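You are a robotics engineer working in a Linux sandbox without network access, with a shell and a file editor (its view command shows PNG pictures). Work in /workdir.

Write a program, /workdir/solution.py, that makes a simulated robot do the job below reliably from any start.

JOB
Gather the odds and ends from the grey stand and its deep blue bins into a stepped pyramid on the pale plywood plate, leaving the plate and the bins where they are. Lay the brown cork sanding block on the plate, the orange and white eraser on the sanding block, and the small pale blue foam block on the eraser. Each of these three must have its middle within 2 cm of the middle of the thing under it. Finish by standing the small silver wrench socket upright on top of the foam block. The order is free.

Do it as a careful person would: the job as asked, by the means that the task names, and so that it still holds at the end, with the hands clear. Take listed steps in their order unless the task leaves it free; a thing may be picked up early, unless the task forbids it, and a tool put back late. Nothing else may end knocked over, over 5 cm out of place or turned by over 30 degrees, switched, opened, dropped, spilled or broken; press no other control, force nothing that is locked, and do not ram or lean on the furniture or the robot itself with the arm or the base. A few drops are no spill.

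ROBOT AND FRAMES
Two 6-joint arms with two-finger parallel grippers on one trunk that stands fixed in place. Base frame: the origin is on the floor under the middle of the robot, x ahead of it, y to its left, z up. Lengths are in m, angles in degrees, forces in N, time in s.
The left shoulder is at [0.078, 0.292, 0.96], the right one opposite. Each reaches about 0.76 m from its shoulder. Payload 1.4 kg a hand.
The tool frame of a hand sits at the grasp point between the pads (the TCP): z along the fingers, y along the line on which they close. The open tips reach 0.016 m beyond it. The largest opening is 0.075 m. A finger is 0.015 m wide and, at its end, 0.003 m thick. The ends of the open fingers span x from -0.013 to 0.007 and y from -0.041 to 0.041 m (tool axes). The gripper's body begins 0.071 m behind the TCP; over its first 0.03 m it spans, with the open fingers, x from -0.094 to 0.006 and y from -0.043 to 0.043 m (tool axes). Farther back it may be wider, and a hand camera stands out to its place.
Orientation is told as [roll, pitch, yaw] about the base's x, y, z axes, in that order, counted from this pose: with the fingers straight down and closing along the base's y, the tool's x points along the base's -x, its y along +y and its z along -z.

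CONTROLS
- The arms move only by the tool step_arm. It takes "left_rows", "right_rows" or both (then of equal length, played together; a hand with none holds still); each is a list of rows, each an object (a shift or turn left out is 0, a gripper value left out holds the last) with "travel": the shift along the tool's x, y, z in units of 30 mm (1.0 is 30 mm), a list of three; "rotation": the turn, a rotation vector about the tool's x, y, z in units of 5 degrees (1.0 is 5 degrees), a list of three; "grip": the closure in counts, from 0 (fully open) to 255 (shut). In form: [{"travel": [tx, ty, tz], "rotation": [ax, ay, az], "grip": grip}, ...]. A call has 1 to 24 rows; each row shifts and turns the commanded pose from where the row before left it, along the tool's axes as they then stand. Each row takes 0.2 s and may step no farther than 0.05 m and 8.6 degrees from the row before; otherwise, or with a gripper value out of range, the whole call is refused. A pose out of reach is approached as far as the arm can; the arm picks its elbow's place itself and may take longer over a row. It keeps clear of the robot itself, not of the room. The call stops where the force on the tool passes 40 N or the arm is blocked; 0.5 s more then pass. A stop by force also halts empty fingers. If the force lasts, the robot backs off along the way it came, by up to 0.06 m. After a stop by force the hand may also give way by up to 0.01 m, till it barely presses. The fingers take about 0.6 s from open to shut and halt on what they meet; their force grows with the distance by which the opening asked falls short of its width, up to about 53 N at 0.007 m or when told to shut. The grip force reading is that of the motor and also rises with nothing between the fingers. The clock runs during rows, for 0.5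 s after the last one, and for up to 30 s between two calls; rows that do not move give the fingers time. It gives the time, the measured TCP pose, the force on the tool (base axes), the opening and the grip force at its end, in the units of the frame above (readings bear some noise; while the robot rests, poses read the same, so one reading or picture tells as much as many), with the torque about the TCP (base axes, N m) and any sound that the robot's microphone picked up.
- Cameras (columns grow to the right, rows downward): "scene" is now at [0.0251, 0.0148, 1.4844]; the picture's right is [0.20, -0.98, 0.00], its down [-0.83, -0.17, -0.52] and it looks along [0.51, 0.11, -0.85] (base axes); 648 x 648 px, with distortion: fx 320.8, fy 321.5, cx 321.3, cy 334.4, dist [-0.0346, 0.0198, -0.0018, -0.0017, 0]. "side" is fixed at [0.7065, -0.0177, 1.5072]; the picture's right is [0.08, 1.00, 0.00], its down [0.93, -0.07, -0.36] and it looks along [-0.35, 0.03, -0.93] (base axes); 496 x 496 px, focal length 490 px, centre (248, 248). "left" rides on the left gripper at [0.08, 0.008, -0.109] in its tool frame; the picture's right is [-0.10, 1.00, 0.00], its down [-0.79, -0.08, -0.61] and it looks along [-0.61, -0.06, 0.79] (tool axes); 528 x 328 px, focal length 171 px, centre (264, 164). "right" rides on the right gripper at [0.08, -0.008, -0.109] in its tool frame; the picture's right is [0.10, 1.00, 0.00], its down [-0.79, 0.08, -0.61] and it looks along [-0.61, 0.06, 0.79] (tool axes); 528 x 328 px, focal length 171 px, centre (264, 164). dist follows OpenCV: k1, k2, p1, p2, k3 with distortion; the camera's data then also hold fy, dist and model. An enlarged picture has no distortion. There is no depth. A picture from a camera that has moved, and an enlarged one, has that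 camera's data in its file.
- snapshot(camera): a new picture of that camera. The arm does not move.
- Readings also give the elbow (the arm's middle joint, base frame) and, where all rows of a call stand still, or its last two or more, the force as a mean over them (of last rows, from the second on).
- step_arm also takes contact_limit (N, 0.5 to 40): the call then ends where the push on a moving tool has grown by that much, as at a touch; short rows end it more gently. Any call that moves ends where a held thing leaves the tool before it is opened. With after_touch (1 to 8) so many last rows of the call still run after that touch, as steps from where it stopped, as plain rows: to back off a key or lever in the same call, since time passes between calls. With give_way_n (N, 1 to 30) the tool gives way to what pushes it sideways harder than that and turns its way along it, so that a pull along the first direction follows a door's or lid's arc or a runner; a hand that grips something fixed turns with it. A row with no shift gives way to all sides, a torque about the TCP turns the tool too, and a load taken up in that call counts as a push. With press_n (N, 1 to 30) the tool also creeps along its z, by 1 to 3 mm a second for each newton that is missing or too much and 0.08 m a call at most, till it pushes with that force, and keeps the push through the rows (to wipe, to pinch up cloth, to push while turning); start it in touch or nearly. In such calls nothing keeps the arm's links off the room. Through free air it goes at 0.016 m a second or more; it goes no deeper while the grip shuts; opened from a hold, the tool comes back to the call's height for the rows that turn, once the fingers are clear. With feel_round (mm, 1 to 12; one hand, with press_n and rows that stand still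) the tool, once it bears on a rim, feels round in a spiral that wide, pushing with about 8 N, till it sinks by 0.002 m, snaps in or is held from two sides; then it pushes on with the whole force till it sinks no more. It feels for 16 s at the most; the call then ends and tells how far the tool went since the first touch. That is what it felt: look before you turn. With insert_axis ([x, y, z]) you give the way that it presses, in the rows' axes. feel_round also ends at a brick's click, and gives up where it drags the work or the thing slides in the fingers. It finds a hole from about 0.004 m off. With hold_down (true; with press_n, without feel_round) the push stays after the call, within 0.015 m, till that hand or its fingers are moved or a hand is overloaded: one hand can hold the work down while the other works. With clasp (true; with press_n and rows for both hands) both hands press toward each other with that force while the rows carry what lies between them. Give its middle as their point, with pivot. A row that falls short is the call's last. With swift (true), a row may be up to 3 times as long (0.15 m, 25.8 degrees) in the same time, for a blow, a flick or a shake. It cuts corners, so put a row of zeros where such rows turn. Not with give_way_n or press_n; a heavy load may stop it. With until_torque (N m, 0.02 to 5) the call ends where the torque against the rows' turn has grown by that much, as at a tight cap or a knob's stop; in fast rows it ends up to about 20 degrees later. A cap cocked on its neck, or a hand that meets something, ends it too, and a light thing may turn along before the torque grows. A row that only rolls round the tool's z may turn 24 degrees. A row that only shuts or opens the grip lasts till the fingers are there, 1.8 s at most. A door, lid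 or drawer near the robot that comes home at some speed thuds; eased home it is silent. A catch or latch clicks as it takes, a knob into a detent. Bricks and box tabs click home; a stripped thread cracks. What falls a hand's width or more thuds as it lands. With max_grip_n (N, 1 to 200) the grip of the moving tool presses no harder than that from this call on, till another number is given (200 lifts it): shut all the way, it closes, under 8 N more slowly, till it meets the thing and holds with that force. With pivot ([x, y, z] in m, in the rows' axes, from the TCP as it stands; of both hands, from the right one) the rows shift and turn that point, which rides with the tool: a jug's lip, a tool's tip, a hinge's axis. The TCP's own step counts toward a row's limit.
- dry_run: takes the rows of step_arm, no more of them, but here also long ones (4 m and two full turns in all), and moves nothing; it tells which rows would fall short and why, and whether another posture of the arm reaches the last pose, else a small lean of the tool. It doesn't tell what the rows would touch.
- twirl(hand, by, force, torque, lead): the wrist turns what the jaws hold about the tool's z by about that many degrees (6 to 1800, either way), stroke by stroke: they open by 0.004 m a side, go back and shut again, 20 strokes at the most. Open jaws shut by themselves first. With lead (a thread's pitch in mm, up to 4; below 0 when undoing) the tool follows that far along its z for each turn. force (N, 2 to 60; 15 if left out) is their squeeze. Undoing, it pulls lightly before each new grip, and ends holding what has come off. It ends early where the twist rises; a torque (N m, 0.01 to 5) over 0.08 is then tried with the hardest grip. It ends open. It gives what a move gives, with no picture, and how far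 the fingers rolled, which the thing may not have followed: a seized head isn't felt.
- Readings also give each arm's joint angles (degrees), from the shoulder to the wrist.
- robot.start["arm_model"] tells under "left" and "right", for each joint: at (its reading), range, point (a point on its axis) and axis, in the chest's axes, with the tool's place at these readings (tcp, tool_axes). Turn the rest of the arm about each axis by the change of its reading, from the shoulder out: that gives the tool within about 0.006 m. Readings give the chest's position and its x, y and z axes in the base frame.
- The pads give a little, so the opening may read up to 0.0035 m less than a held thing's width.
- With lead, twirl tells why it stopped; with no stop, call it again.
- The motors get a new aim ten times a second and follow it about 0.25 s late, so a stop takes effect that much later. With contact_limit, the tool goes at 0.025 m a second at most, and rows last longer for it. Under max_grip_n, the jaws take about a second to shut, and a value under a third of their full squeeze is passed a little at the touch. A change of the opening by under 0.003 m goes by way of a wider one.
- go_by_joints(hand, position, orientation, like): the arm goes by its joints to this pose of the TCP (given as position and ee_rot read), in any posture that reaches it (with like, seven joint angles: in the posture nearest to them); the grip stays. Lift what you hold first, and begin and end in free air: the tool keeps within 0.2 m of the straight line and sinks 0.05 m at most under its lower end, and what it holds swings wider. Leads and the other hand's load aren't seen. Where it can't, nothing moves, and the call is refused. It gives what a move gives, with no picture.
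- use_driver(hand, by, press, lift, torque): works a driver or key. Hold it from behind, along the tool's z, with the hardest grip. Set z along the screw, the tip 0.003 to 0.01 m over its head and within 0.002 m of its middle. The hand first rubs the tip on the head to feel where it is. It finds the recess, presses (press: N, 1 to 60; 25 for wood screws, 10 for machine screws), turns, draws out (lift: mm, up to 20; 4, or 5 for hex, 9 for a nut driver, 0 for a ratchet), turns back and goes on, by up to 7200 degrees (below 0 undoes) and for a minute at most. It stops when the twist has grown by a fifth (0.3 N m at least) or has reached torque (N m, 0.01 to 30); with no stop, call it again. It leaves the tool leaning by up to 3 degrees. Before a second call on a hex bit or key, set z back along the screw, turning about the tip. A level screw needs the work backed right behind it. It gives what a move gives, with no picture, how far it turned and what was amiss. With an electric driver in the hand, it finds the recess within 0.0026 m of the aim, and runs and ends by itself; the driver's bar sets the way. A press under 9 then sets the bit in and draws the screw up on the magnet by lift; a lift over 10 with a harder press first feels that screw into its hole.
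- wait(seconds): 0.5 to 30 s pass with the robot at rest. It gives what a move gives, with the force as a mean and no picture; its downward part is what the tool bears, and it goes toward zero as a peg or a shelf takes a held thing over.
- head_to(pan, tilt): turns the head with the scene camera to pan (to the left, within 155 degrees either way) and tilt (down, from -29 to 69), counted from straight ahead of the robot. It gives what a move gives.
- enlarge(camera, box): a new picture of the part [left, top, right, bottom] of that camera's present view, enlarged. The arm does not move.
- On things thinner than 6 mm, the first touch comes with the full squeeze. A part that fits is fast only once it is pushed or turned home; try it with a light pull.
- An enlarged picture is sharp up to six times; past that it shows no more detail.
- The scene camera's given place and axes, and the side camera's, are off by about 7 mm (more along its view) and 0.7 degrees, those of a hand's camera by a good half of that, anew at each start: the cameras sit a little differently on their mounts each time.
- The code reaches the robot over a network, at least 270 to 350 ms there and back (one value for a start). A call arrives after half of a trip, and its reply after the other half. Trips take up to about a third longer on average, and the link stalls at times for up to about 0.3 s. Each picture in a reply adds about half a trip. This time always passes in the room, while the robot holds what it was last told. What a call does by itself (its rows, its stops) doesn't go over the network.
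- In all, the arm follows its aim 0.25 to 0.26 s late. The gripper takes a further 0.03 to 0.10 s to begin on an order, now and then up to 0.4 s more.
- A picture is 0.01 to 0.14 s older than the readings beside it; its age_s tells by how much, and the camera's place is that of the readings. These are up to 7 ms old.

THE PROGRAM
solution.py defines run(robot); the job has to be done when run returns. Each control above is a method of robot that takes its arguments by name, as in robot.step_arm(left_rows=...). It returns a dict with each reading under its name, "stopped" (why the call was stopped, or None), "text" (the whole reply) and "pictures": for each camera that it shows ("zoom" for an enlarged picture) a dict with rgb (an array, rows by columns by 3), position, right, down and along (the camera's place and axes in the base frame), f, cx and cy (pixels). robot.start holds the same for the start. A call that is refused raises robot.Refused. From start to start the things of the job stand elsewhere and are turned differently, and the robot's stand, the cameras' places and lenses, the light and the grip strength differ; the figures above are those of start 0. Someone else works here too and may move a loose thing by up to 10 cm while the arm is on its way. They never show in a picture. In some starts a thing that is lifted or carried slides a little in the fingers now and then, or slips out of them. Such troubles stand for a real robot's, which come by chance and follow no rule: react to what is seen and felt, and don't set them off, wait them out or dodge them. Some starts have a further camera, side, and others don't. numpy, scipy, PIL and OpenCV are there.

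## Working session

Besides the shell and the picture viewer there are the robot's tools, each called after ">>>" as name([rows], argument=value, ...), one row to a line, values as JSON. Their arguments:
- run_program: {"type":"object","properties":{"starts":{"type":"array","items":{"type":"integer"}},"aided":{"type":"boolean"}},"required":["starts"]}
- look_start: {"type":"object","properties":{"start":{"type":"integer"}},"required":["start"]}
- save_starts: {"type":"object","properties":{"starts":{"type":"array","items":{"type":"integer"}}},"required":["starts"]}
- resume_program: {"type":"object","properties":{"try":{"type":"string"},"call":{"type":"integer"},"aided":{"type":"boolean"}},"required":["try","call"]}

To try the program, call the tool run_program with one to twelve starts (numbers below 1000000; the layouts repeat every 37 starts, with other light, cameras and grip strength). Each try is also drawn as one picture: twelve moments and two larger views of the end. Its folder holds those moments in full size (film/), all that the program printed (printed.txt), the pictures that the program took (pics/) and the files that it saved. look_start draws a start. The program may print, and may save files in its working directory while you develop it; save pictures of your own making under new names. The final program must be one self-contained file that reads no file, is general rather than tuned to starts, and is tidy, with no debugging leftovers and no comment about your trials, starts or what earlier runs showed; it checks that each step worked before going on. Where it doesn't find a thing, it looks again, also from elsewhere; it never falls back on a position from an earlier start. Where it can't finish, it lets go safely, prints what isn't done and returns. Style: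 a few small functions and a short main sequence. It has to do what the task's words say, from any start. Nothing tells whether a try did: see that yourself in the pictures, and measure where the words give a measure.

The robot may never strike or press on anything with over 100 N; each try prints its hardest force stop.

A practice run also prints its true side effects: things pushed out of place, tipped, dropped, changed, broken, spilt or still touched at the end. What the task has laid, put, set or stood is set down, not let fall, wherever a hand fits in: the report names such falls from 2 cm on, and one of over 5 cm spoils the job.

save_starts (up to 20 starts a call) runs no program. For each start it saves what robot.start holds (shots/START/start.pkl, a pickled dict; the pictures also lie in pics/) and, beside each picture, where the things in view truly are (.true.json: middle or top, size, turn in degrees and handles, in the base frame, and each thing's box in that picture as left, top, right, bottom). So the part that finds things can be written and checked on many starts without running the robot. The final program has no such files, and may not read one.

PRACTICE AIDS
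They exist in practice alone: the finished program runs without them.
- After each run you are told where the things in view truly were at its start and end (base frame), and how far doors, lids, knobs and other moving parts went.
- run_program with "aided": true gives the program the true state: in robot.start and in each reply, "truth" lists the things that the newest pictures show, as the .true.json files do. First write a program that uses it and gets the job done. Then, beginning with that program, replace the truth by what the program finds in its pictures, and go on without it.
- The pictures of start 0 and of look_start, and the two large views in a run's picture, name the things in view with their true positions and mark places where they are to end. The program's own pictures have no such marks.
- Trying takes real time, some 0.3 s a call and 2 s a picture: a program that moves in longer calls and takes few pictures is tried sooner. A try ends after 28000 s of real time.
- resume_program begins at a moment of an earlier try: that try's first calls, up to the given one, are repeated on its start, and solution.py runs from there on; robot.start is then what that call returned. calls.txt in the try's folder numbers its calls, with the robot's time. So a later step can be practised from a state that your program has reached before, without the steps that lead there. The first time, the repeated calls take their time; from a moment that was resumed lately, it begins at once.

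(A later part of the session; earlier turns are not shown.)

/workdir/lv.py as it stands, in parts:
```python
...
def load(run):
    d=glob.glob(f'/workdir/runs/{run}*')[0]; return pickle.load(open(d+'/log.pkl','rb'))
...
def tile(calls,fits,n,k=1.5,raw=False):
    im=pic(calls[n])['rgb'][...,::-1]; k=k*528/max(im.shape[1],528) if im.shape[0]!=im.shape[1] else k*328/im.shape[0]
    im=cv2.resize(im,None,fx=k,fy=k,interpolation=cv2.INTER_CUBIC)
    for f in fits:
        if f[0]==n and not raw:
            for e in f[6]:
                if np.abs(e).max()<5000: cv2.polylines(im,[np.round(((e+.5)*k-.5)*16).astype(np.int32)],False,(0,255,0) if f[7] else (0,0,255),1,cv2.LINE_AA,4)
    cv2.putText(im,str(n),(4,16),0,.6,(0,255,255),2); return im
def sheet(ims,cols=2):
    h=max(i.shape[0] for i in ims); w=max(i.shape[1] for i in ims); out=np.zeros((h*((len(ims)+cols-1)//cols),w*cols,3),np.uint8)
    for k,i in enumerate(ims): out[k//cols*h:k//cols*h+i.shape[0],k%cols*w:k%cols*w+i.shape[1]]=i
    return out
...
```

```bash
cd /workdir; cat lv.py; cat fr1.py; cat src/b_view.py
```

```text
"""python lv.py RUN call call ... : draws the fits on the pictures of these calls -> /tmp/lv.png"""
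import sys,pickle,types,io,glob,cv2,numpy as np
src=''.join(open(f).read() for f in sorted(glob.glob('/workdir/src/*.py')))
m=types.ModuleType('solmod'); sys.modules['solmod']=m; exec(src,m.__dict__)
def load(run):
    d=glob.glob(f'/workdir/runs/{run}*')[0]; return pickle.load(open(d+'/log.pkl','rb'))
def pic(c):
    n,p=next(iter(c[2]['pictures'].items())); return {**p,'rgb':cv2.imdecode(p['rgb'],1)}
class U(pickle.Unpickler):
    def persistent_load(s,k): return None if k=='robot' else np.zeros((648,648,3),np.uint8)
def state(c): return U(io.BytesIO(c[3])).load()
def tile(calls,fits,n,k=1.5,raw=False):
    im=pic(calls[n])['rgb'][...,::-1]; k=k*528/max(im.shape[1],528) if im.shape[0]!=im.shape[1] else k*328/im.shape[0]
    im=cv2.resize(im,None,fx=k,fy=k,interpolation=cv2.INTER_CUBIC)
    for f in fits:
        if f[0]==n and not raw:
            for e in f[6]:
                if np.abs(e).max()<5000: cv2.polylines(im,[np.round(((e+.5)*k-.5)*16).astype(np.int32)],False,(0,255,0) if f[7] else (0,0,255),1,cv2.LINE_AA,4)
    cv2.putText(im,str(n),(4,16),0,.6,(0,255,255),2); return im
def sheet(ims,cols=2):
    h=max(i.shape[0] for i in ims); w=max(i.shape[1] for i in ims); out=np.zeros((h*((len(ims)+cols-1)//cols),w*cols,3),np.uint8)
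    for k,i in enumerate(ims): out[k//cols*h:k//cols*h+i.shape[0],k%cols*w:k%cols*w+i.shape[1]]=i
    return out
if __name__=='__main__':
    calls,fits=load(sys.argv[1]); a=[x for x in sys.argv[2:] if x!='raw']
    ns=[int(x) for x in a] or [n for n,c in enumerate(calls) if n and c[2]['pictures']]
    k=1.5 if len(ns)<=6 else 1 if len(ns)<=12 else .75
    cv2.imwrite('/tmp/lv.png',sheet([tile(calls,fits,n,k,'raw' in sys.argv) for n in ns],2 if len(ns)<=6 else 3 if len(ns)<=12 else 5)); print('ok',ns)
import sys,glob,pickle,numpy as np
from lv import load,m
from scipy.spatial.transform import Rotation as R
np.set_printoptions(precision=2,suppress=True,linewidth=200)
def data(run):
    calls,_=load(run); st=calls[0][2]; out=[]
    for hand in ('left','right'):
        L=m.Linkage(st,hand)
        def meas(r): return m.pose_of(r[hand+'_position'],R.from_euler('xyz',r[hand+'_ee_rot'],degrees=True).as_matrix()@m.FINGERS_DOWN)
        cmd=meas(st); q0=L.angles(cmd); rows_=[]; qc=q0
        for n,(name,k,r,_) in enumerate(calls):
            if name!='step_arm' or hand+'_rows' not in k: continue
            path=[qc]
            for row in k[hand+'_rows']:
                cmd=cmd@m.pose_of(np.array(row.get('travel',[0,0,0]))*.03,m.turn(np.radians(5*np.array(row.get('rotation',[0.,0,0])))))
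                path.append(L.angles(cmd))
            qc=path[-1]; q=L.angles(meas(r))
            if r['stopped']: break
            rows_.append((n,np.array(path),q0,q,meas(r)[2,3],r[hand+'_grip_width'])); q0=q
        out.append((run,hand,L,rows_))
    return out
if __name__=='__main__':
    for run,hand,L,rows in data(sys.argv[1]):
        print(run,hand)
        for n,path,q0,q,z,w in rows[:int(sys.argv[2])]:
            print(f'{n:3d} z{z:.2f}','q',q[1:4].round(0),'dcmd',path[-1]-path[0],'dq',q-q0,'e',path[-1]-q)


# ---------------------------------------------------------------- pictures

Fit = namedtuple("Fit", "twist information contrast strength")
NO_FIT = Fit(np.zeros(6), np.zeros((6, 6)), 0.0, 0.0)
BIN_SHADE = np.float32([(0.0, 0.0), (-0.06, 0.17)])  # shift of red and blue in plain light and deep in a bin


def sample(image, pixels):
    """Bilinear samples of an image; NaN outside it."""
    flat = np.asarray(pixels, np.float32).reshape(-1, 2)
    padded = np.vstack([flat, np.zeros((-len(flat) % 512 + 512, 2), np.float32)]).reshape(-1, 512, 2)
    values = cv2.remap(image, padded, None, cv2.INTER_LINEAR, borderValue=(np.nan,) * 4)
    return values.reshape((-1,) + image.shape[2:])[:len(flat)].reshape(np.shape(pixels)[:-1] + image.shape[2:])


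def mean_of_known(values, axis, least):
    """Mean that skips NaN; NaN itself where fewer than `least` values are known."""
    known = np.isfinite(values).sum(axis)
    return np.where(known >= least, np.nansum(values, axis) / np.maximum(known, 1), np.nan)


def busyness(image, scale):
    """0 where the image is smooth or has straight edges only, about 1 where edges run all ways."""
    slopes = np.array(np.gradient(image[..., 0]))
    down, right = slopes / (np.hypot(*slopes) + 0.04)
    a, b, c = (cv2.GaussianBlur(part, (0, 0), 0.004 * scale) for part in (down ** 2, down * right, right ** 2))
    return 3 * np.sqrt(np.maximum((a + c) / 2 - np.hypot((a - c) / 2, b), 0))[..., None]


def camera_pose(picture):
    left, _, right = np.linalg.svd(np.array([picture["right"], picture["down"], picture["along"]]).T)
    return pose_of(picture["position"], left @ right)


class View:
    """One picture with the best known pose of its camera (x right, y down, z ahead)."""

    def __init__(self, picture, pose):
        self.pose, self.focal = pose, picture["f"]
        self.centre = np.array([picture["cx"], picture["cy"]]) - 0.5
        self.rgb = np.array(picture["rgb"], np.float32)
        self.masked = np.zeros(self.rgb.shape[:2], np.uint8)
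        self.shades, self.logs, self.maps = None, None, {}
        self.usual_scale = 0.9 * self.focal / max(self.eye[2] - STAND_TOP, 0.1)

    @property
    def eye(self):
        return self.pose[:3, 3]

    def pixels(self, points):
        local = (points - self.eye) @ self.pose[:3, :3]
        return local[..., :2] / np.maximum(local[..., 2:], 1e-4) * self.focal + self.centre

    def scale(self, point):
        """Pixels per metre at a point."""
        return self.focal / max((point - self.eye) @ self.pose[:3, 2], 0.02)

    def mask(self, points):
        """Ignore the part of the picture that these points enclose."""
        hull = cv2.convexHull(np.int32(np.clip(self.pixels(points), -4000, 4000).round()))
        cv2.fillConvexPoly(self.masked, hull, 1)
        cv2.polylines(self.masked, [hull], True, 1, 5)
        for image in (self.shades, self.logs):
            image[self.masked > 0] = np.nan
        self.maps = {}

    def balance(self, spot, white):
        """Takes out the colour cast, judged by the grey stand near a spot. Gives that cast."""
        near = np.linspace(-0.16, 0.16, 40)
        colours = sample(cv2.blur(self.rgb, (3, 3)), self.pixels(grid(spot[0] + near, spot[1] + near, [STAND_TOP])))
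        colours = colours[np.nan_to_num(colours[:, 1]) > 90]
        tints = colours / colours[:, 1:2]
        for window in (0.14, 0.08, 0.05):
            alike = tints[np.abs(tints / (np.ones(3) if white is None else white) - 1).max(1) < window]
            if len(alike) > 150:
                white = np.median(alike, 0)
        rgb = self.rgb / np.float32(1.0 if white is None else white)
        grey = rgb.mean(2, keepdims=True)
        self.shades = cv2.GaussianBlur(np.dstack([grey, 2 * (rgb - grey)]), (0, 0), 0.6)
        self.logs = np.log(cv2.GaussianBlur(rgb, (0, 0), 1.0) + 1)
        return white

    def likeness(self, kind):
        """For each pixel and each kind of light, how much its colour is that of this kind of thing."""
        if kind not in self.maps:
            light, shades = self.logs[..., 1:2], BIN_SHADE[:2 if kind in ("block", "foam", "white") else 1]
            red, blue = self.logs[..., :1] - light - shades[:, 0], self.logs[..., 2:] - light - shades[:, 1]
            self.maps[kind] = np.float32({
                "plate": lambda: ramp(blue, -0.08, -0.16) * ramp(red, 0.21, 0.15),
                "block": lambda: ramp(blue, -0.18, -0.3) * ramp(red, 0.13, 0.2),
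                "eraser": lambda: ramp(red, 0.26, 0.38) * ramp(blue, 0.15, -0.05),
                "foam": lambda: ramp(red, -0.03, -0.07) * ramp(blue, 0.26, 0.14) * ramp(blue, -0.12, -0.04),
                "bin": lambda: ramp(blue - red, 0.08, 0.2) * ramp(blue + 2 * red, 0.5, 0.3),
                "fingers": lambda: -light - 2 * np.hypot(red, blue),
                "white": lambda: ramp(np.hypot(red, blue), 0.3, 0.18),
                "hole": lambda: -light - 2 * np.maximum(blue - red, 0) + (light - 5) * ramp(red - blue, 0.3, 0.5),
                "glint": lambda: busyness(light, self.usual_scale),
            }[kind]())
        return self.maps[kind]

    def contrast(self, kind, inside, outside):
        """How much more the inside pixels look like this kind than the outside ones, row by row."""
        a, b = (mean_of_known(sample(self.likeness(kind), pixels), -2, max(6, 0.25 * pixels.shape[-2]))
                for pixels in (inside, outside))
        return np.nan_to_num(a - b).max(-1)


def best_twist(score, start, doubt, prior, weight, count):
    """Random search round `start` for the twist with the best score that the prior allows."""
    chance, shape, inverse = np.random.default_rng(0), np.linalg.cholesky(doubt).T, np.linalg.inv(prior)
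    for size in (1.0, 0.6, 0.35, 0.2):
        tries = start + size * np.vstack([np.zeros(6), chance.normal(size=(count, 6)) @ shape])
        scores = score(tries)
        index = np.argmax(scores - weight * ((tries @ inverse) * tries).sum(1))
        start = tries[index]
    return start, scores[index]


def in_view(view, points, boxes):
    return np.isfinite(sample(view.shades, view.pixels(points))[:, 0]) & ~hidden_by(boxes, view.eye, points)


def colour_fit(view, thing, boxes, prior):
    """Moves the thing until it covers its own colour in the picture. Gives (twist, contrast)."""
    scale = view.scale(thing.middle)
    marks = [points[in_view(view, points, boxes)] for points in thing.marks(view.eye, thing.pose, 1.5 / scale)]
    if min(map(len, marks)) < 8:
        return np.zeros(6), 0.0
    across = np.hstack([view.pose[:3, :2].T, np.zeros((2, 3))])
    reach = 3 * np.sqrt(np.linalg.eigvalsh(across @ prior @ across.T).max()) + 0.002
    shifts = grid(*[np.linspace(-reach, reach, 2 * int(np.clip(reach / 0.002, 2, 22)) + 1)] * 2)
    contrast = view.contrast(thing.colour, *(view.pixels(points) + scale * shifts[:, None] for points in marks))
    shift = shifts[np.argmax(contrast - 0.08 * (length(shifts) / reach) ** 2)]
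    start = prior @ across.T @ np.linalg.solve(across @ prior @ across.T + 1e-7 * np.eye(2), shift)
    doubt = np.linalg.inv(np.linalg.inv(prior) + across.T @ across / min(0.006, 0.3 * np.median(thing.half)) ** 2)

    def score(twists):
        moves = nudged(pose_of(thing.middle), twists)
        return view.contrast(thing.colour, *(view.pixels(apply(moves, points - thing.middle)) for points in marks))

    return best_twist(score, start, doubt, prior, 0.004, 200)


def edge_profiles(view, thing, pose, boxes, offsets):
    """Edge strength across each visible piece of the outline, and how a twist moves each piece."""
    pieces, _ = thing.outline(view.eye, pose)
    middles, ends = pieces.mean(1), view.pixels(pieces)
    way = ends[:, 1] - ends[:, 0]
    across = unit(way)[:, ::-1] * (1, -1)
    marks = ends[:, None, 0] + np.linspace(0.08, 0.92, 7)[:, None] * way[:, None]
    steps = np.r_[offsets[0] - np.array([1.0, 0.5]), offsets, offsets[-1] + np.array([0.5, 1.0])]
    shades = mean_of_known(sample(view.shades, marks[:, None] + steps[:, None, None] * across[:, None, None]), 2, 4)
    step = length(shades[:, 4:] - shades[:, :-4]) / (np.nan_to_num(shades[..., 0]).max(1)[:, None] + 25)
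    seen = np.isfinite(step[:, np.abs(offsets) <= 1]).all(1) & (length(way) > 1.5)
    seen &= ((middles - view.eye) @ view.pose[:3, 2] > 0.02) & ~hidden_by(boxes, view.eye, middles)
    shift = np.stack([((view.pixels(middles + 1e-5 * e) - view.pixels(middles)) * across).sum(1) * 1e5
                      for e in np.eye(3)], 1)
    step = np.nan_to_num(step[seen])
    return step / (step + 0.15), np.hstack([shift, np.cross(middles - pose[:3, 3], shift)])[seen]


def nearest_peaks(profiles, offsets, expected):
    """Place and height of the strongest peak of each profile near where it is expected."""
    before, here, after = profiles[:, :-2], profiles[:, 1:-1], profiles[:, 2:]
    is_peak = (here >= before) & (here > after) & (before > 0) & (after > 0)
    nearness = np.exp(-0.5 * ((offsets[1:-1] - expected[:, None]) / 1.5) ** 2)
    at = np.arange(len(profiles)), np.argmax(here * is_peak * nearness, 1)
    part = 0.5 * (after[at] - before[at]) / np.maximum(2 * here[at] - before[at] - after[at], 1e-6)
    return offsets[1:-1][at[1]] + 0.5 * np.clip(part, -0.5, 0.5), here[at] * is_peak[at]


def edge_step(profiles, motion, offsets, twist, prior, blur):
    """One round of laying the outline on the edges. Gives (twist, information, edge strength)."""
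    inverse, rows = np.linalg.inv(prior), np.arange(len(profiles))

    def score(twists):
        cells = np.round(2 * ((twists - twist) @ motion.T - offsets[0])).astype(int)
        return np.pad(profiles, ((0, 0), (1, 1)))[rows, np.clip(cells + 1, 0, len(offsets) + 1)].sum(1)

    doubt = np.linalg.inv(inverse + 4 * motion.T @ motion / (len(motion) * offsets[-1] ** 2))
    change = best_twist(score, twist, doubt, prior, 0.12, 400)[0] - twist
    peaks, heights = nearest_peaks(profiles, offsets, motion @ change)
    for _ in range(4):
        weights = ramp(heights, 0.15, 0.5) / blur ** 2 / (1 + ((peaks - motion @ change) / (1.5 * blur)) ** 2)
        information = motion.T @ (motion * weights[:, None])
        change = np.linalg.solve(inverse + information, motion.T @ (weights * peaks) - inverse @ twist)
    return twist + change, information / 2, np.mean(heights * (np.abs(peaks - motion @ change) < 2 * blur))


def edge_fit(view, thing, boxes, prior, twist, contrast):
    scale = view.scale(thing.middle)
    blur = np.hypot(0.45, scale * (0.002 if thing.kind == "bin" else 0.0006))
    for width in (2.0 + 0.002 * scale, 1.5 + 0.0007 * scale):
        offsets = np.arange(-np.ceil(2 * width), np.ceil(2 * width) + 1) / 2
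        profiles, motion = edge_profiles(view, thing, nudged(thing.pose, twist), boxes, offsets)
        if len(profiles) < 4:
            return NO_FIT
        twist, information, strength = edge_step(profiles, motion, offsets, twist, prior, blur)
    return Fit(twist, information, contrast, strength)


def fit(view, thing, boxes, prior):
    """Finds the twist, of covariance `prior`, that lays the thing on its image; boxes may hide it."""
    twist, contrast = colour_fit(view, thing, boxes, prior)
    found = edge_fit(view, thing, boxes, prior, twist, contrast) if contrast > 0.2 else NO_FIT
    if thing.colour == "hole" and contrast < 0.5:
        # Close under the hand the rim mirrors the dark fingers, and only sharp edges tell.
        by_edges = edge_fit(view, thing, boxes, prior, np.zeros(6), 0.5)
        found = by_edges if by_edges.strength > max(0.48, found.strength - 0.05) else found
    neutral = apply(nudged(thing.pose, found.twist), thing.neutral_marks())
    neutral = view.pixels(neutral[in_view(view, neutral, boxes)])
    if len(neutral) > 2 and np.nan_to_num(sample(view.likeness("white"), neutral)).mean(0).max() < 0.3:
        return NO_FIT
    return found
```

```bash
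cd /workdir; cat > raw.py <<'E'
import sys
from lv import *
np.set_printoptions(precision=3,suppress=True,linewidth=200)
calls,_=load(sys.argv[1])
for n in map(int,sys.argv[2:]):
    name,k,r,_=calls[n]
    if name=='step_arm':
        h='left' if 'left_rows' in k else 'right'
        print(n,h,len(k[h+'_rows']),'t',r['t'],r[h+'_position'],r[h+'_ee_rot'],'F',r[h+'_contact_force'],'q',r[h+'_joint angles'],'w',r[h+'_grip_width'], r['stopped'])
        t=[l for l in r['text'].split('\n') if not l.startswith(('left_','right_','chest','head','t:'))]
        print('    ',' | '.join(t)[:400])
E
python raw.py 014_start18 21 22 24 26 28; python raw.py 014_start25 20 22 23 25 27 29; python -c "
from lv import *
calls,_=load('014_start18'); print(calls[0][2]['arm_model']['right'])"; ls runs/014_start18 runs/014_start18/film | head -40
```

```text
21 right 5 t 37.8 [0.6475, -0.0707, 0.6588] [0.6, -44.3, -0.8] F [5.4, 1.9, -2.4] q [24.4, 84.3, 0.0, 48.4, 5.7, 106.7, 18.6] w 0.061 None
     right joints allow a turn about the tool's z of: [100.0, -140.0]
22 right 20 t 42.0 [0.3108, -0.0298, 0.753] [2.1, -42.4, -26.3] F [3.1, 4.6, -4.0] q [59.5, 36.6, 0.0, 117.1, 19.7, 132.0, 82.5] w 0.061 None
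     right hand out of reach, approached as far as the arm can: row 16 (row 16: the arm would meet the robot's body; short by 0.011 m and 1.0 degrees) | right joints allow a turn about the tool's z of: [30.0, 0.0]
24 right 7 t 44.8 [0.3161, -0.0213, 0.7735] [4.1, -41.7, -27.5] F [1.3, -0.3, 1.3] q [59.1, 33.7, 0.0, 115.5, 22.4, 131.1, 81.9] w 0.061 None
     right hand out of reach, approached as far as the arm can: row 6 (row 6: the arm would meet the robot's body; short by 0.018 m and 1.0 degrees) | right joints allow a turn about the tool's z of: [30.0, 0.0]
26 right 8 t 48.1 [0.3162, -0.0219, 0.7737] [3.9, -41.4, -26.9] F [1.0, 0.9, 0.6] q [58.9, 33.4, 0.0, 115.9, 21.8, 130.8, 80.9] w 0.0612 None
     right joints allow a turn about the tool's z of: [30.0, 0.0]
28 right 14 t 52.5 [0.3163, -0.0201, 0.7782] [3.7, -41.2, -26.9] F [0.9, 1.8, 0.9] q [58.9, 33.1, 0.0, 115.0, 23.4, 130.6, 81.3] w 0.0612 None
     right joints allow a turn about the tool's z of: [30.0, 0.0]
20 right 9 t 37.8 [0.5972, -0.4343, 0.6872] [0.7, -21.7, -43.6] F [-7.5, 2.4, 2.2] q [-13.1, 76.3, 0.0, 49.5, 34.9, 100.3, 28.6] w 0.075 None
     right joints allow a turn about the tool's z of: [90.0, -150.0]
22 right 3 t 39.8 [0.5958, -0.4339, 0.6864] [-0.5, -20.0, -43.4] F [-17.4, 3.9, 14.9] q [-13.1, 79.0, 0.0, 43.7, 40.1, 100.3, 28.8] w 0.0747 None
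     right joints allow a turn about the tool's z of: [90.0, -150.0]
23 right 16 t 44.0 [0.5652, -0.4762, 0.7929] [2.0, 15.0, -133.3] F [5.2, -2.8, -1.8] q [-27.9, 61.0, 0.0, 59.4, 53.5, 76.1, 106.4] w 0.075 None
     right joints allow a turn about the tool's z of: [10.0, -60.0]
25 right 15 t 50.5 [0.5935, -0.4568, 0.6944] [-1.9, -22.8, -46.6] F [-17.1, 0.2, 7.1] q [-14.6, 77.0, 0.0, 46.4, 38.0, 103.4, 30.1] w 0.0744 None
     right joints allow a turn about the tool's z of: [90.0, -150.0]
27 right 3 t 52.7 [0.5942, -0.4551, 0.6943] [-2.1, -22.6, -46.3] F [-9.9, -4.1, 8.1] q [-14.4, 77.5, 0.0, 45.2, 38.9, 103.5, 30.1] w 0.0741 None
     right joints allow a turn about the tool's z of: [90.0, -150.0]
29 right 3 t 54.8 [0.5945, -0.4559, 0.6929] [-2.3, -22.9, -46.5] F [-3.5, -7.2, 8.1] q [-14.3, 77.6, 0.0, 45.4, 38.5, 104.0, 30.3] w 0.0739 None
     right joints allow a turn about the tool's z of: [90.0, -150.0]
{'at': [25.37, 30.57, 0.0, 91.15, 57.78, 89.6, 25.36], 'range': [[-148.0, 173.0], [-88.0, 118.0], [0.0, 0.0], [2.0, 175.0], [-88.0, 88.0], [2.0, 178.0], [-118.0, 118.0]], 'point': [[0.06, -0.3, -0.0409], [0.0781, -0.2914, 0.0], [0.0781, -0.2914, 0.0], [0.1994, -0.2339, 0.2273], [0.4162, -0.1311, 0.1495], [0.4525, -0.1139, 0.0759], [0.417, -0.1304, 0.0403]], 'axis': [[0.0, 0.0, 1.0], [-0.4285, 0.9036, 0.0], [0.0, 0.0, 0.0], [-0.4285, 0.9036, 0.0], [-0.4285, 0.9036, 0.0], [-0.9035, -0.4285, -0.0089], [0.005, 0.0101, -0.9999]], 'slides': [False, False, False, False, False, False, False], 'tcp': [0.3736, -0.1291, -0.091], 'tool_axes': [[-1.0, -0.0002, -0.005], [-0.0003, 1.0, 0.0101], [0.005, 0.0101, -0.9999]]}
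runs/014_start18:
calls.txt
film
film.png
log.pkl
pics
printed.txt
solution.py
trace.txt

runs/014_start18/film:
00_0s.png
01_19s.png
02_42s.png
03_62s.png
04_83s.png
05_113s.png
06_135s.png
07_170s.png
08_203s.png
09_246s.png
10_309s.png
11_355s.png
```

View /workdir/runs/014_start25/film.png

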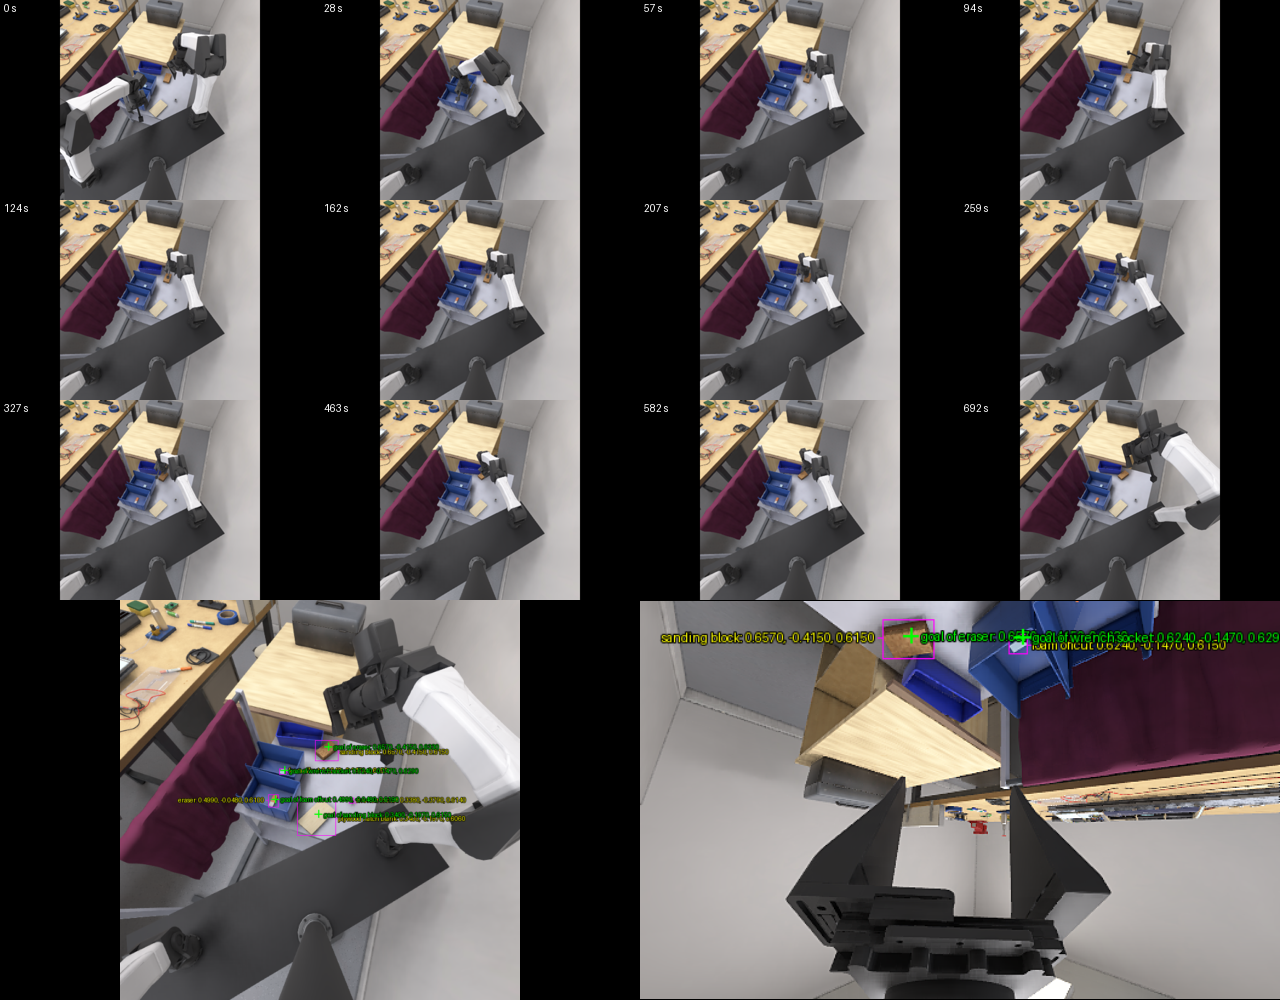

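```bash
cd /workdir; python - <<'E'
import glob,pickle,collections,re
from lv import load
cnt=collections.Counter()
for d in sorted(glob.glob('runs/0*')):
    try: calls,_=pickle.load(open(d+'/log.pkl','rb'))
    except Exception as e: continue
    for n,(name,k,r,_) in enumerate(calls):
        t=r.get('text','')
        for l in t.split('\n'):
            if 'out of reach' in l or 'short' in l:
                h='left' if 'left_rows' in k else 'right'
                print(d[5:],n,h,r[h+'_position'],r[h+'_ee_rot'],r[h+'_joint angles'],l[l.find('('):][:110])
E
```

```text
Traceback (most recent call last):
  File "<stdin>", line 7, in <module>
ValueError: too many values to unpack (expected 4)
```

```bash
cd /workdir; python - <<'E'
import cv2,glob,numpy as np
a=cv2.imread('runs/014_start25/film/'+sorted(__import__('os').listdir('runs/014_start25/film'))[2])
print(a.shape)
from lv import *
calls,fits=load('014_start25')
ims=[cv2.resize(a,None,fx=1.2,fy=1.2)]+[tile(calls,fits,n,1.5) for n in (21,24)]
b=cv2.imread(glob.glob('shots/25/pics/*scene.png')[0]); ims.append(cv2.resize(b,None,fx=1.2,fy=1.2))
cv2.imwrite('/tmp/lv.png',sheet([ims[0],ims[3],ims[1],ims[2]]))
E
ls shots/25/pics; cat shots/25/pics/*scene.true.json | head -c 2500
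```

```text
(400, 640, 3)
000_left.json
000_left.png
000_left.true.json
000_right.json
000_right.png
000_right.true.json
000_scene.json
000_scene.png
000_scene.true.json
000_side.json
000_side.png
000_side.true.json
{"time_s": 0.0, "things": [{"name": "sanding block", "centre": [0.602, -0.436, 0.615], "size": [0.11, 0.062, 0.03], "yaw": 135.0, "tilt": 0, "foot_top_z": [0.6, 0.63], "box": [334, 237, 362, 271]}, {"name": "plywood hatch blank", "centre": [0.34, -0.197, 0.606], "size": [0.16, 0.09, 0.012], "yaw": 111.0, "tilt": 0, "foot_top_z": [0.6, 0.612], "box": [287, 322, 349, 381]}, {"name": "eraser", "centre": [0.499, -0.048, 0.61], "size": [0.062, 0.022, 0.012], "yaw": 135.0, "tilt": 0, "foot_top_z": [0.604, 0.616]}, {"name": "foam offcut", "centre": [0.605, -0.182, 0.615], "size": [0.035, 0.025, 0.022], "yaw": 135.0, "tilt": 0, "foot_top_z": [0.604, 0.626], "box": [271, 273, 282, 283]}, {"name": "wrench socket", "centre": [0.338, -0.379, 0.614], "size": [0.019, 0.018, 0.028], "yaw": -105.0, "tilt": 0, "foot_top_z": [0.6, 0.628], "box": [371, 320, 378, 329]}, {"name": "tubing bin", "centre": [0.499, -0.048, 0.662], "size": [0.15, 0.235, 0.125], "yaw": 135.0, "tilt": 0, "foot_top_z": [0.6, 0.725], "handles": [[0.58, 0.033, 0.665]], "box": [191, 287, 294, 360]}, {"name": "spares bin", "centre": [0.619, -0.168, 0.662], "size": [0.15, 0.235, 0.125], "yaw": 135.0, "tilt": 0, "foot_top_z": [0.6, 0.725], "handles": [[0.7, -0.087, 0.665]], "box": [237, 227, 313, 310]}, {"name": "maroon dust sheet", "centre": [0.599, 0.18, 0.67], "corners": [[0.337, 0.398, 0.518], [0.813, -0.074, 0.632], [0.854, -0.029, 0.657], [0.376, 0.424, 0.88]], "top_z": 0.918, "own_corners": [[0.851, -0.027, 0.372], [0.395, 0.406, 0.382], [0.34, 0.4, 0.484], [0.806, -0.065, 0.492]], "lies_open": 0.07, "box":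 [56, 161, 220, 454]}]}
```

```bash
cd /workdir; python - <<'E'
import glob,pickle,collections,re
from lv import load
for d in sorted(glob.glob('runs/0*')):
    try: calls,_=pickle.load(open(d+'/log.pkl','rb'))
    except Exception as e: continue
    c=0
    for n,x in enumerate(calls):
        name,k,r=x[:3]
        t=r.get('text','')
        for l in t.split('\n'):
            if 'out of reach' in l and c<3:
                c+=1
                h='left' if 'left_rows' in k else 'right'
                print(d[5:],n,h,r[h+'_position'],r[h+'_ee_rot'],r[h+'_joint angles'],l[l.find('('):][:110])
E
```

```text
Traceback (most recent call last):
  File "<stdin>", line 9, in <module>
AttributeError: 'str' object has no attribute 'get'
```

View /tmp/lv.png

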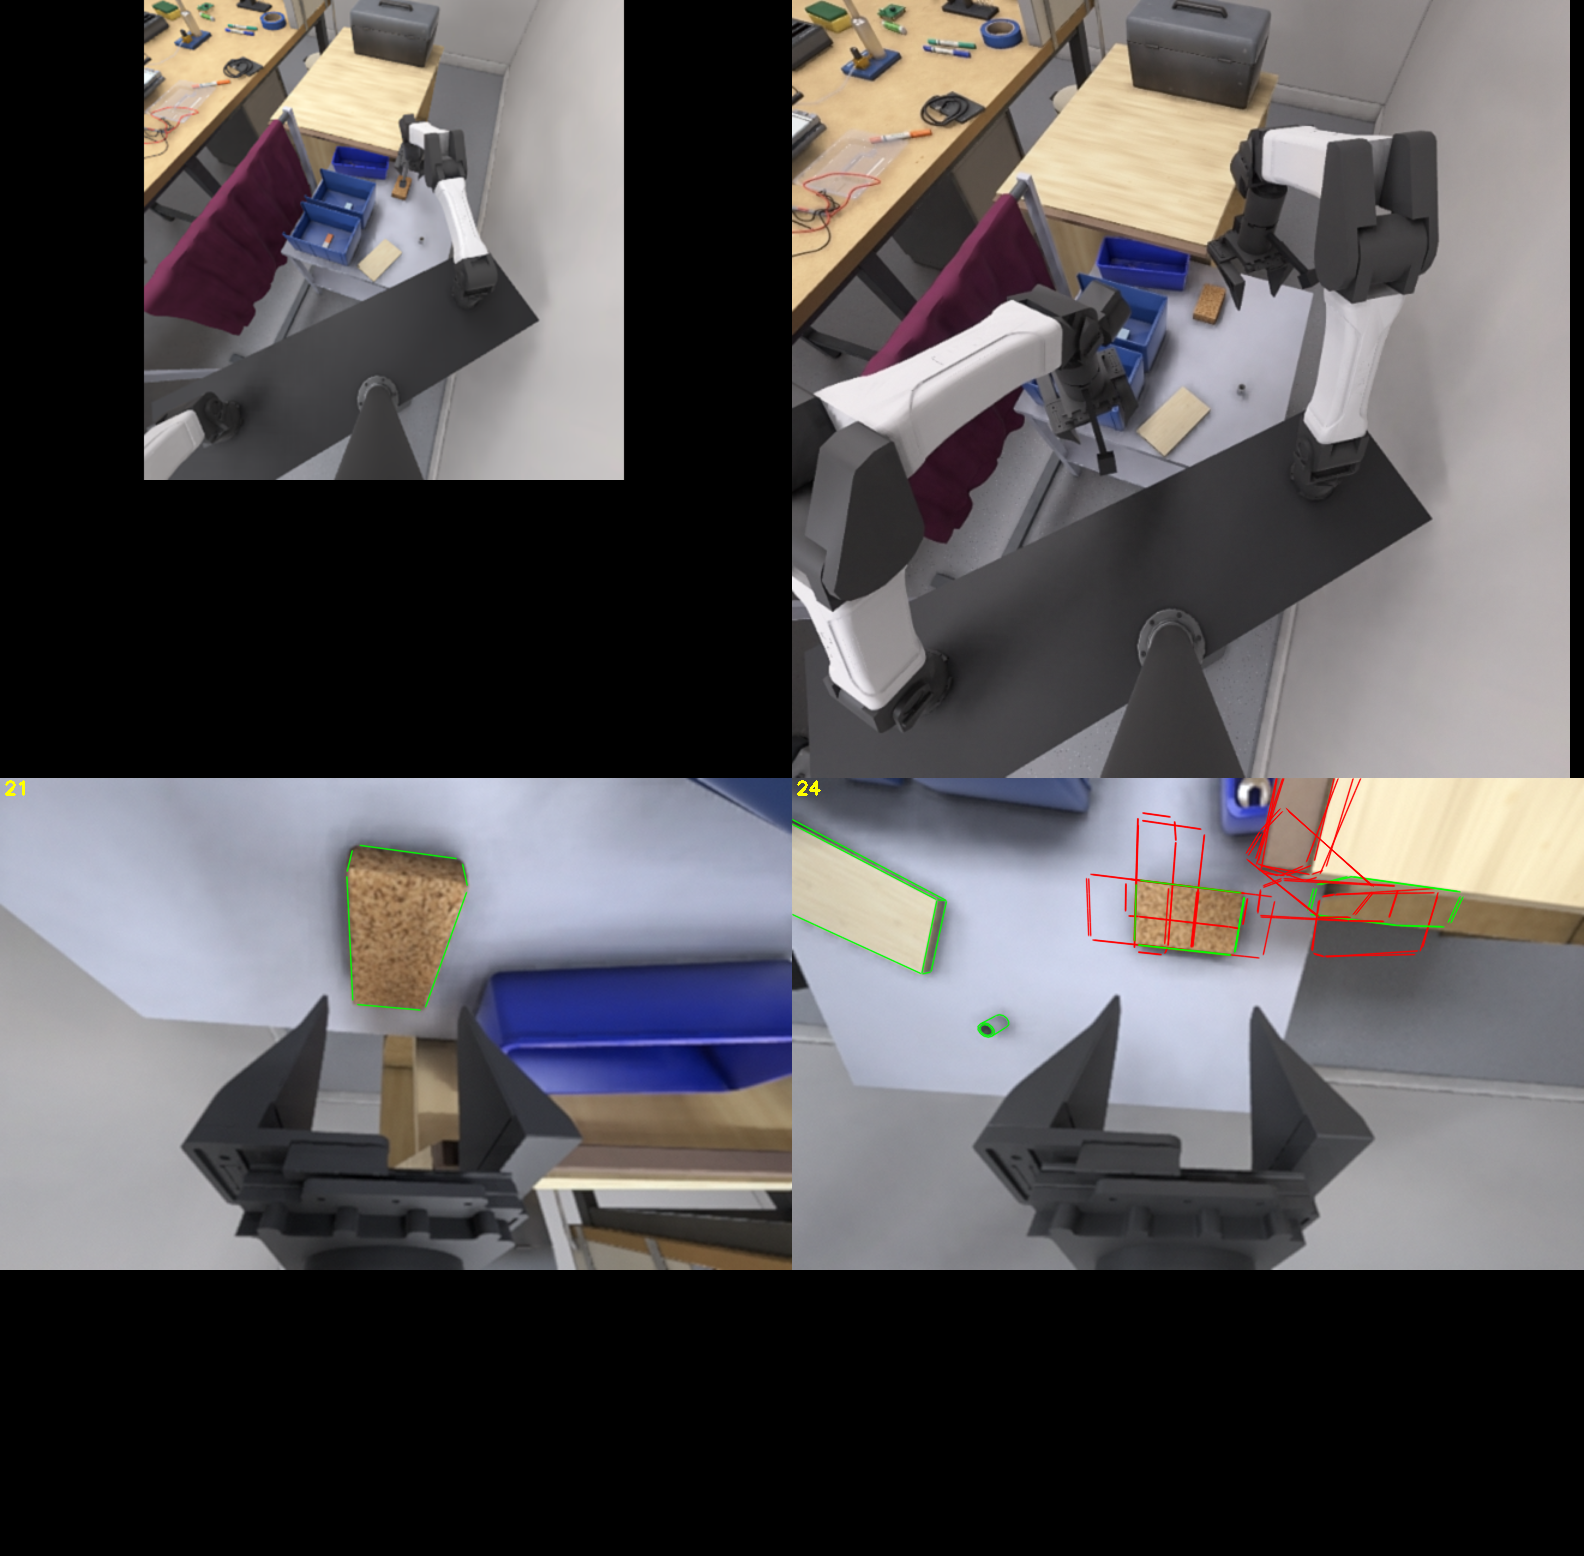

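```bash
cd /workdir; python - <<'E'
import glob,pickle,collections,re
from lv import load
for d in sorted(glob.glob('runs/0*')):
    try: calls,_=pickle.load(open(d+'/log.pkl','rb'))
    except Exception as e: continue
    c=0
    for n,x in enumerate(calls):
        if len(x)<3 or not isinstance(x[2],dict): continue
        name,k,r=x[:3]
        t=r.get('text','')
        for l in t.split('\n'):
            if 'out of reach' in l and c<3:
                c+=1
                h='left' if 'left_rows' in k else 'right'
                print(d[5:],n,h,r[h+'_position'],r[h+'_ee_rot'],r[h+'_joint angles'],l[l.find('('):][:110])
E
```

```text
Traceback (most recent call last):
  File "<stdin>", line 8, in <module>
KeyError: 2
```

```bash
cd /workdir; python - <<'E'
import cv2,glob,numpy as np
for part,rng in enumerate((range(0,20),range(20,37))):
    ims=[]
    for s in rng:
        b=cv2.imread(glob.glob(f'shots/{s}/pics/*scene.png')[0])[30:530,74:574]; b=cv2.resize(b,(390,390),interpolation=cv2.INTER_AREA); cv2.putText(b,str(s),(4,22),0,.8,(0,255,255),2); ims.append(b)
    from lv import sheet
    cv2.imwrite(f'/tmp/all{part}.png',sheet(ims,5))
print('ok')
E
```

```text
ok
```

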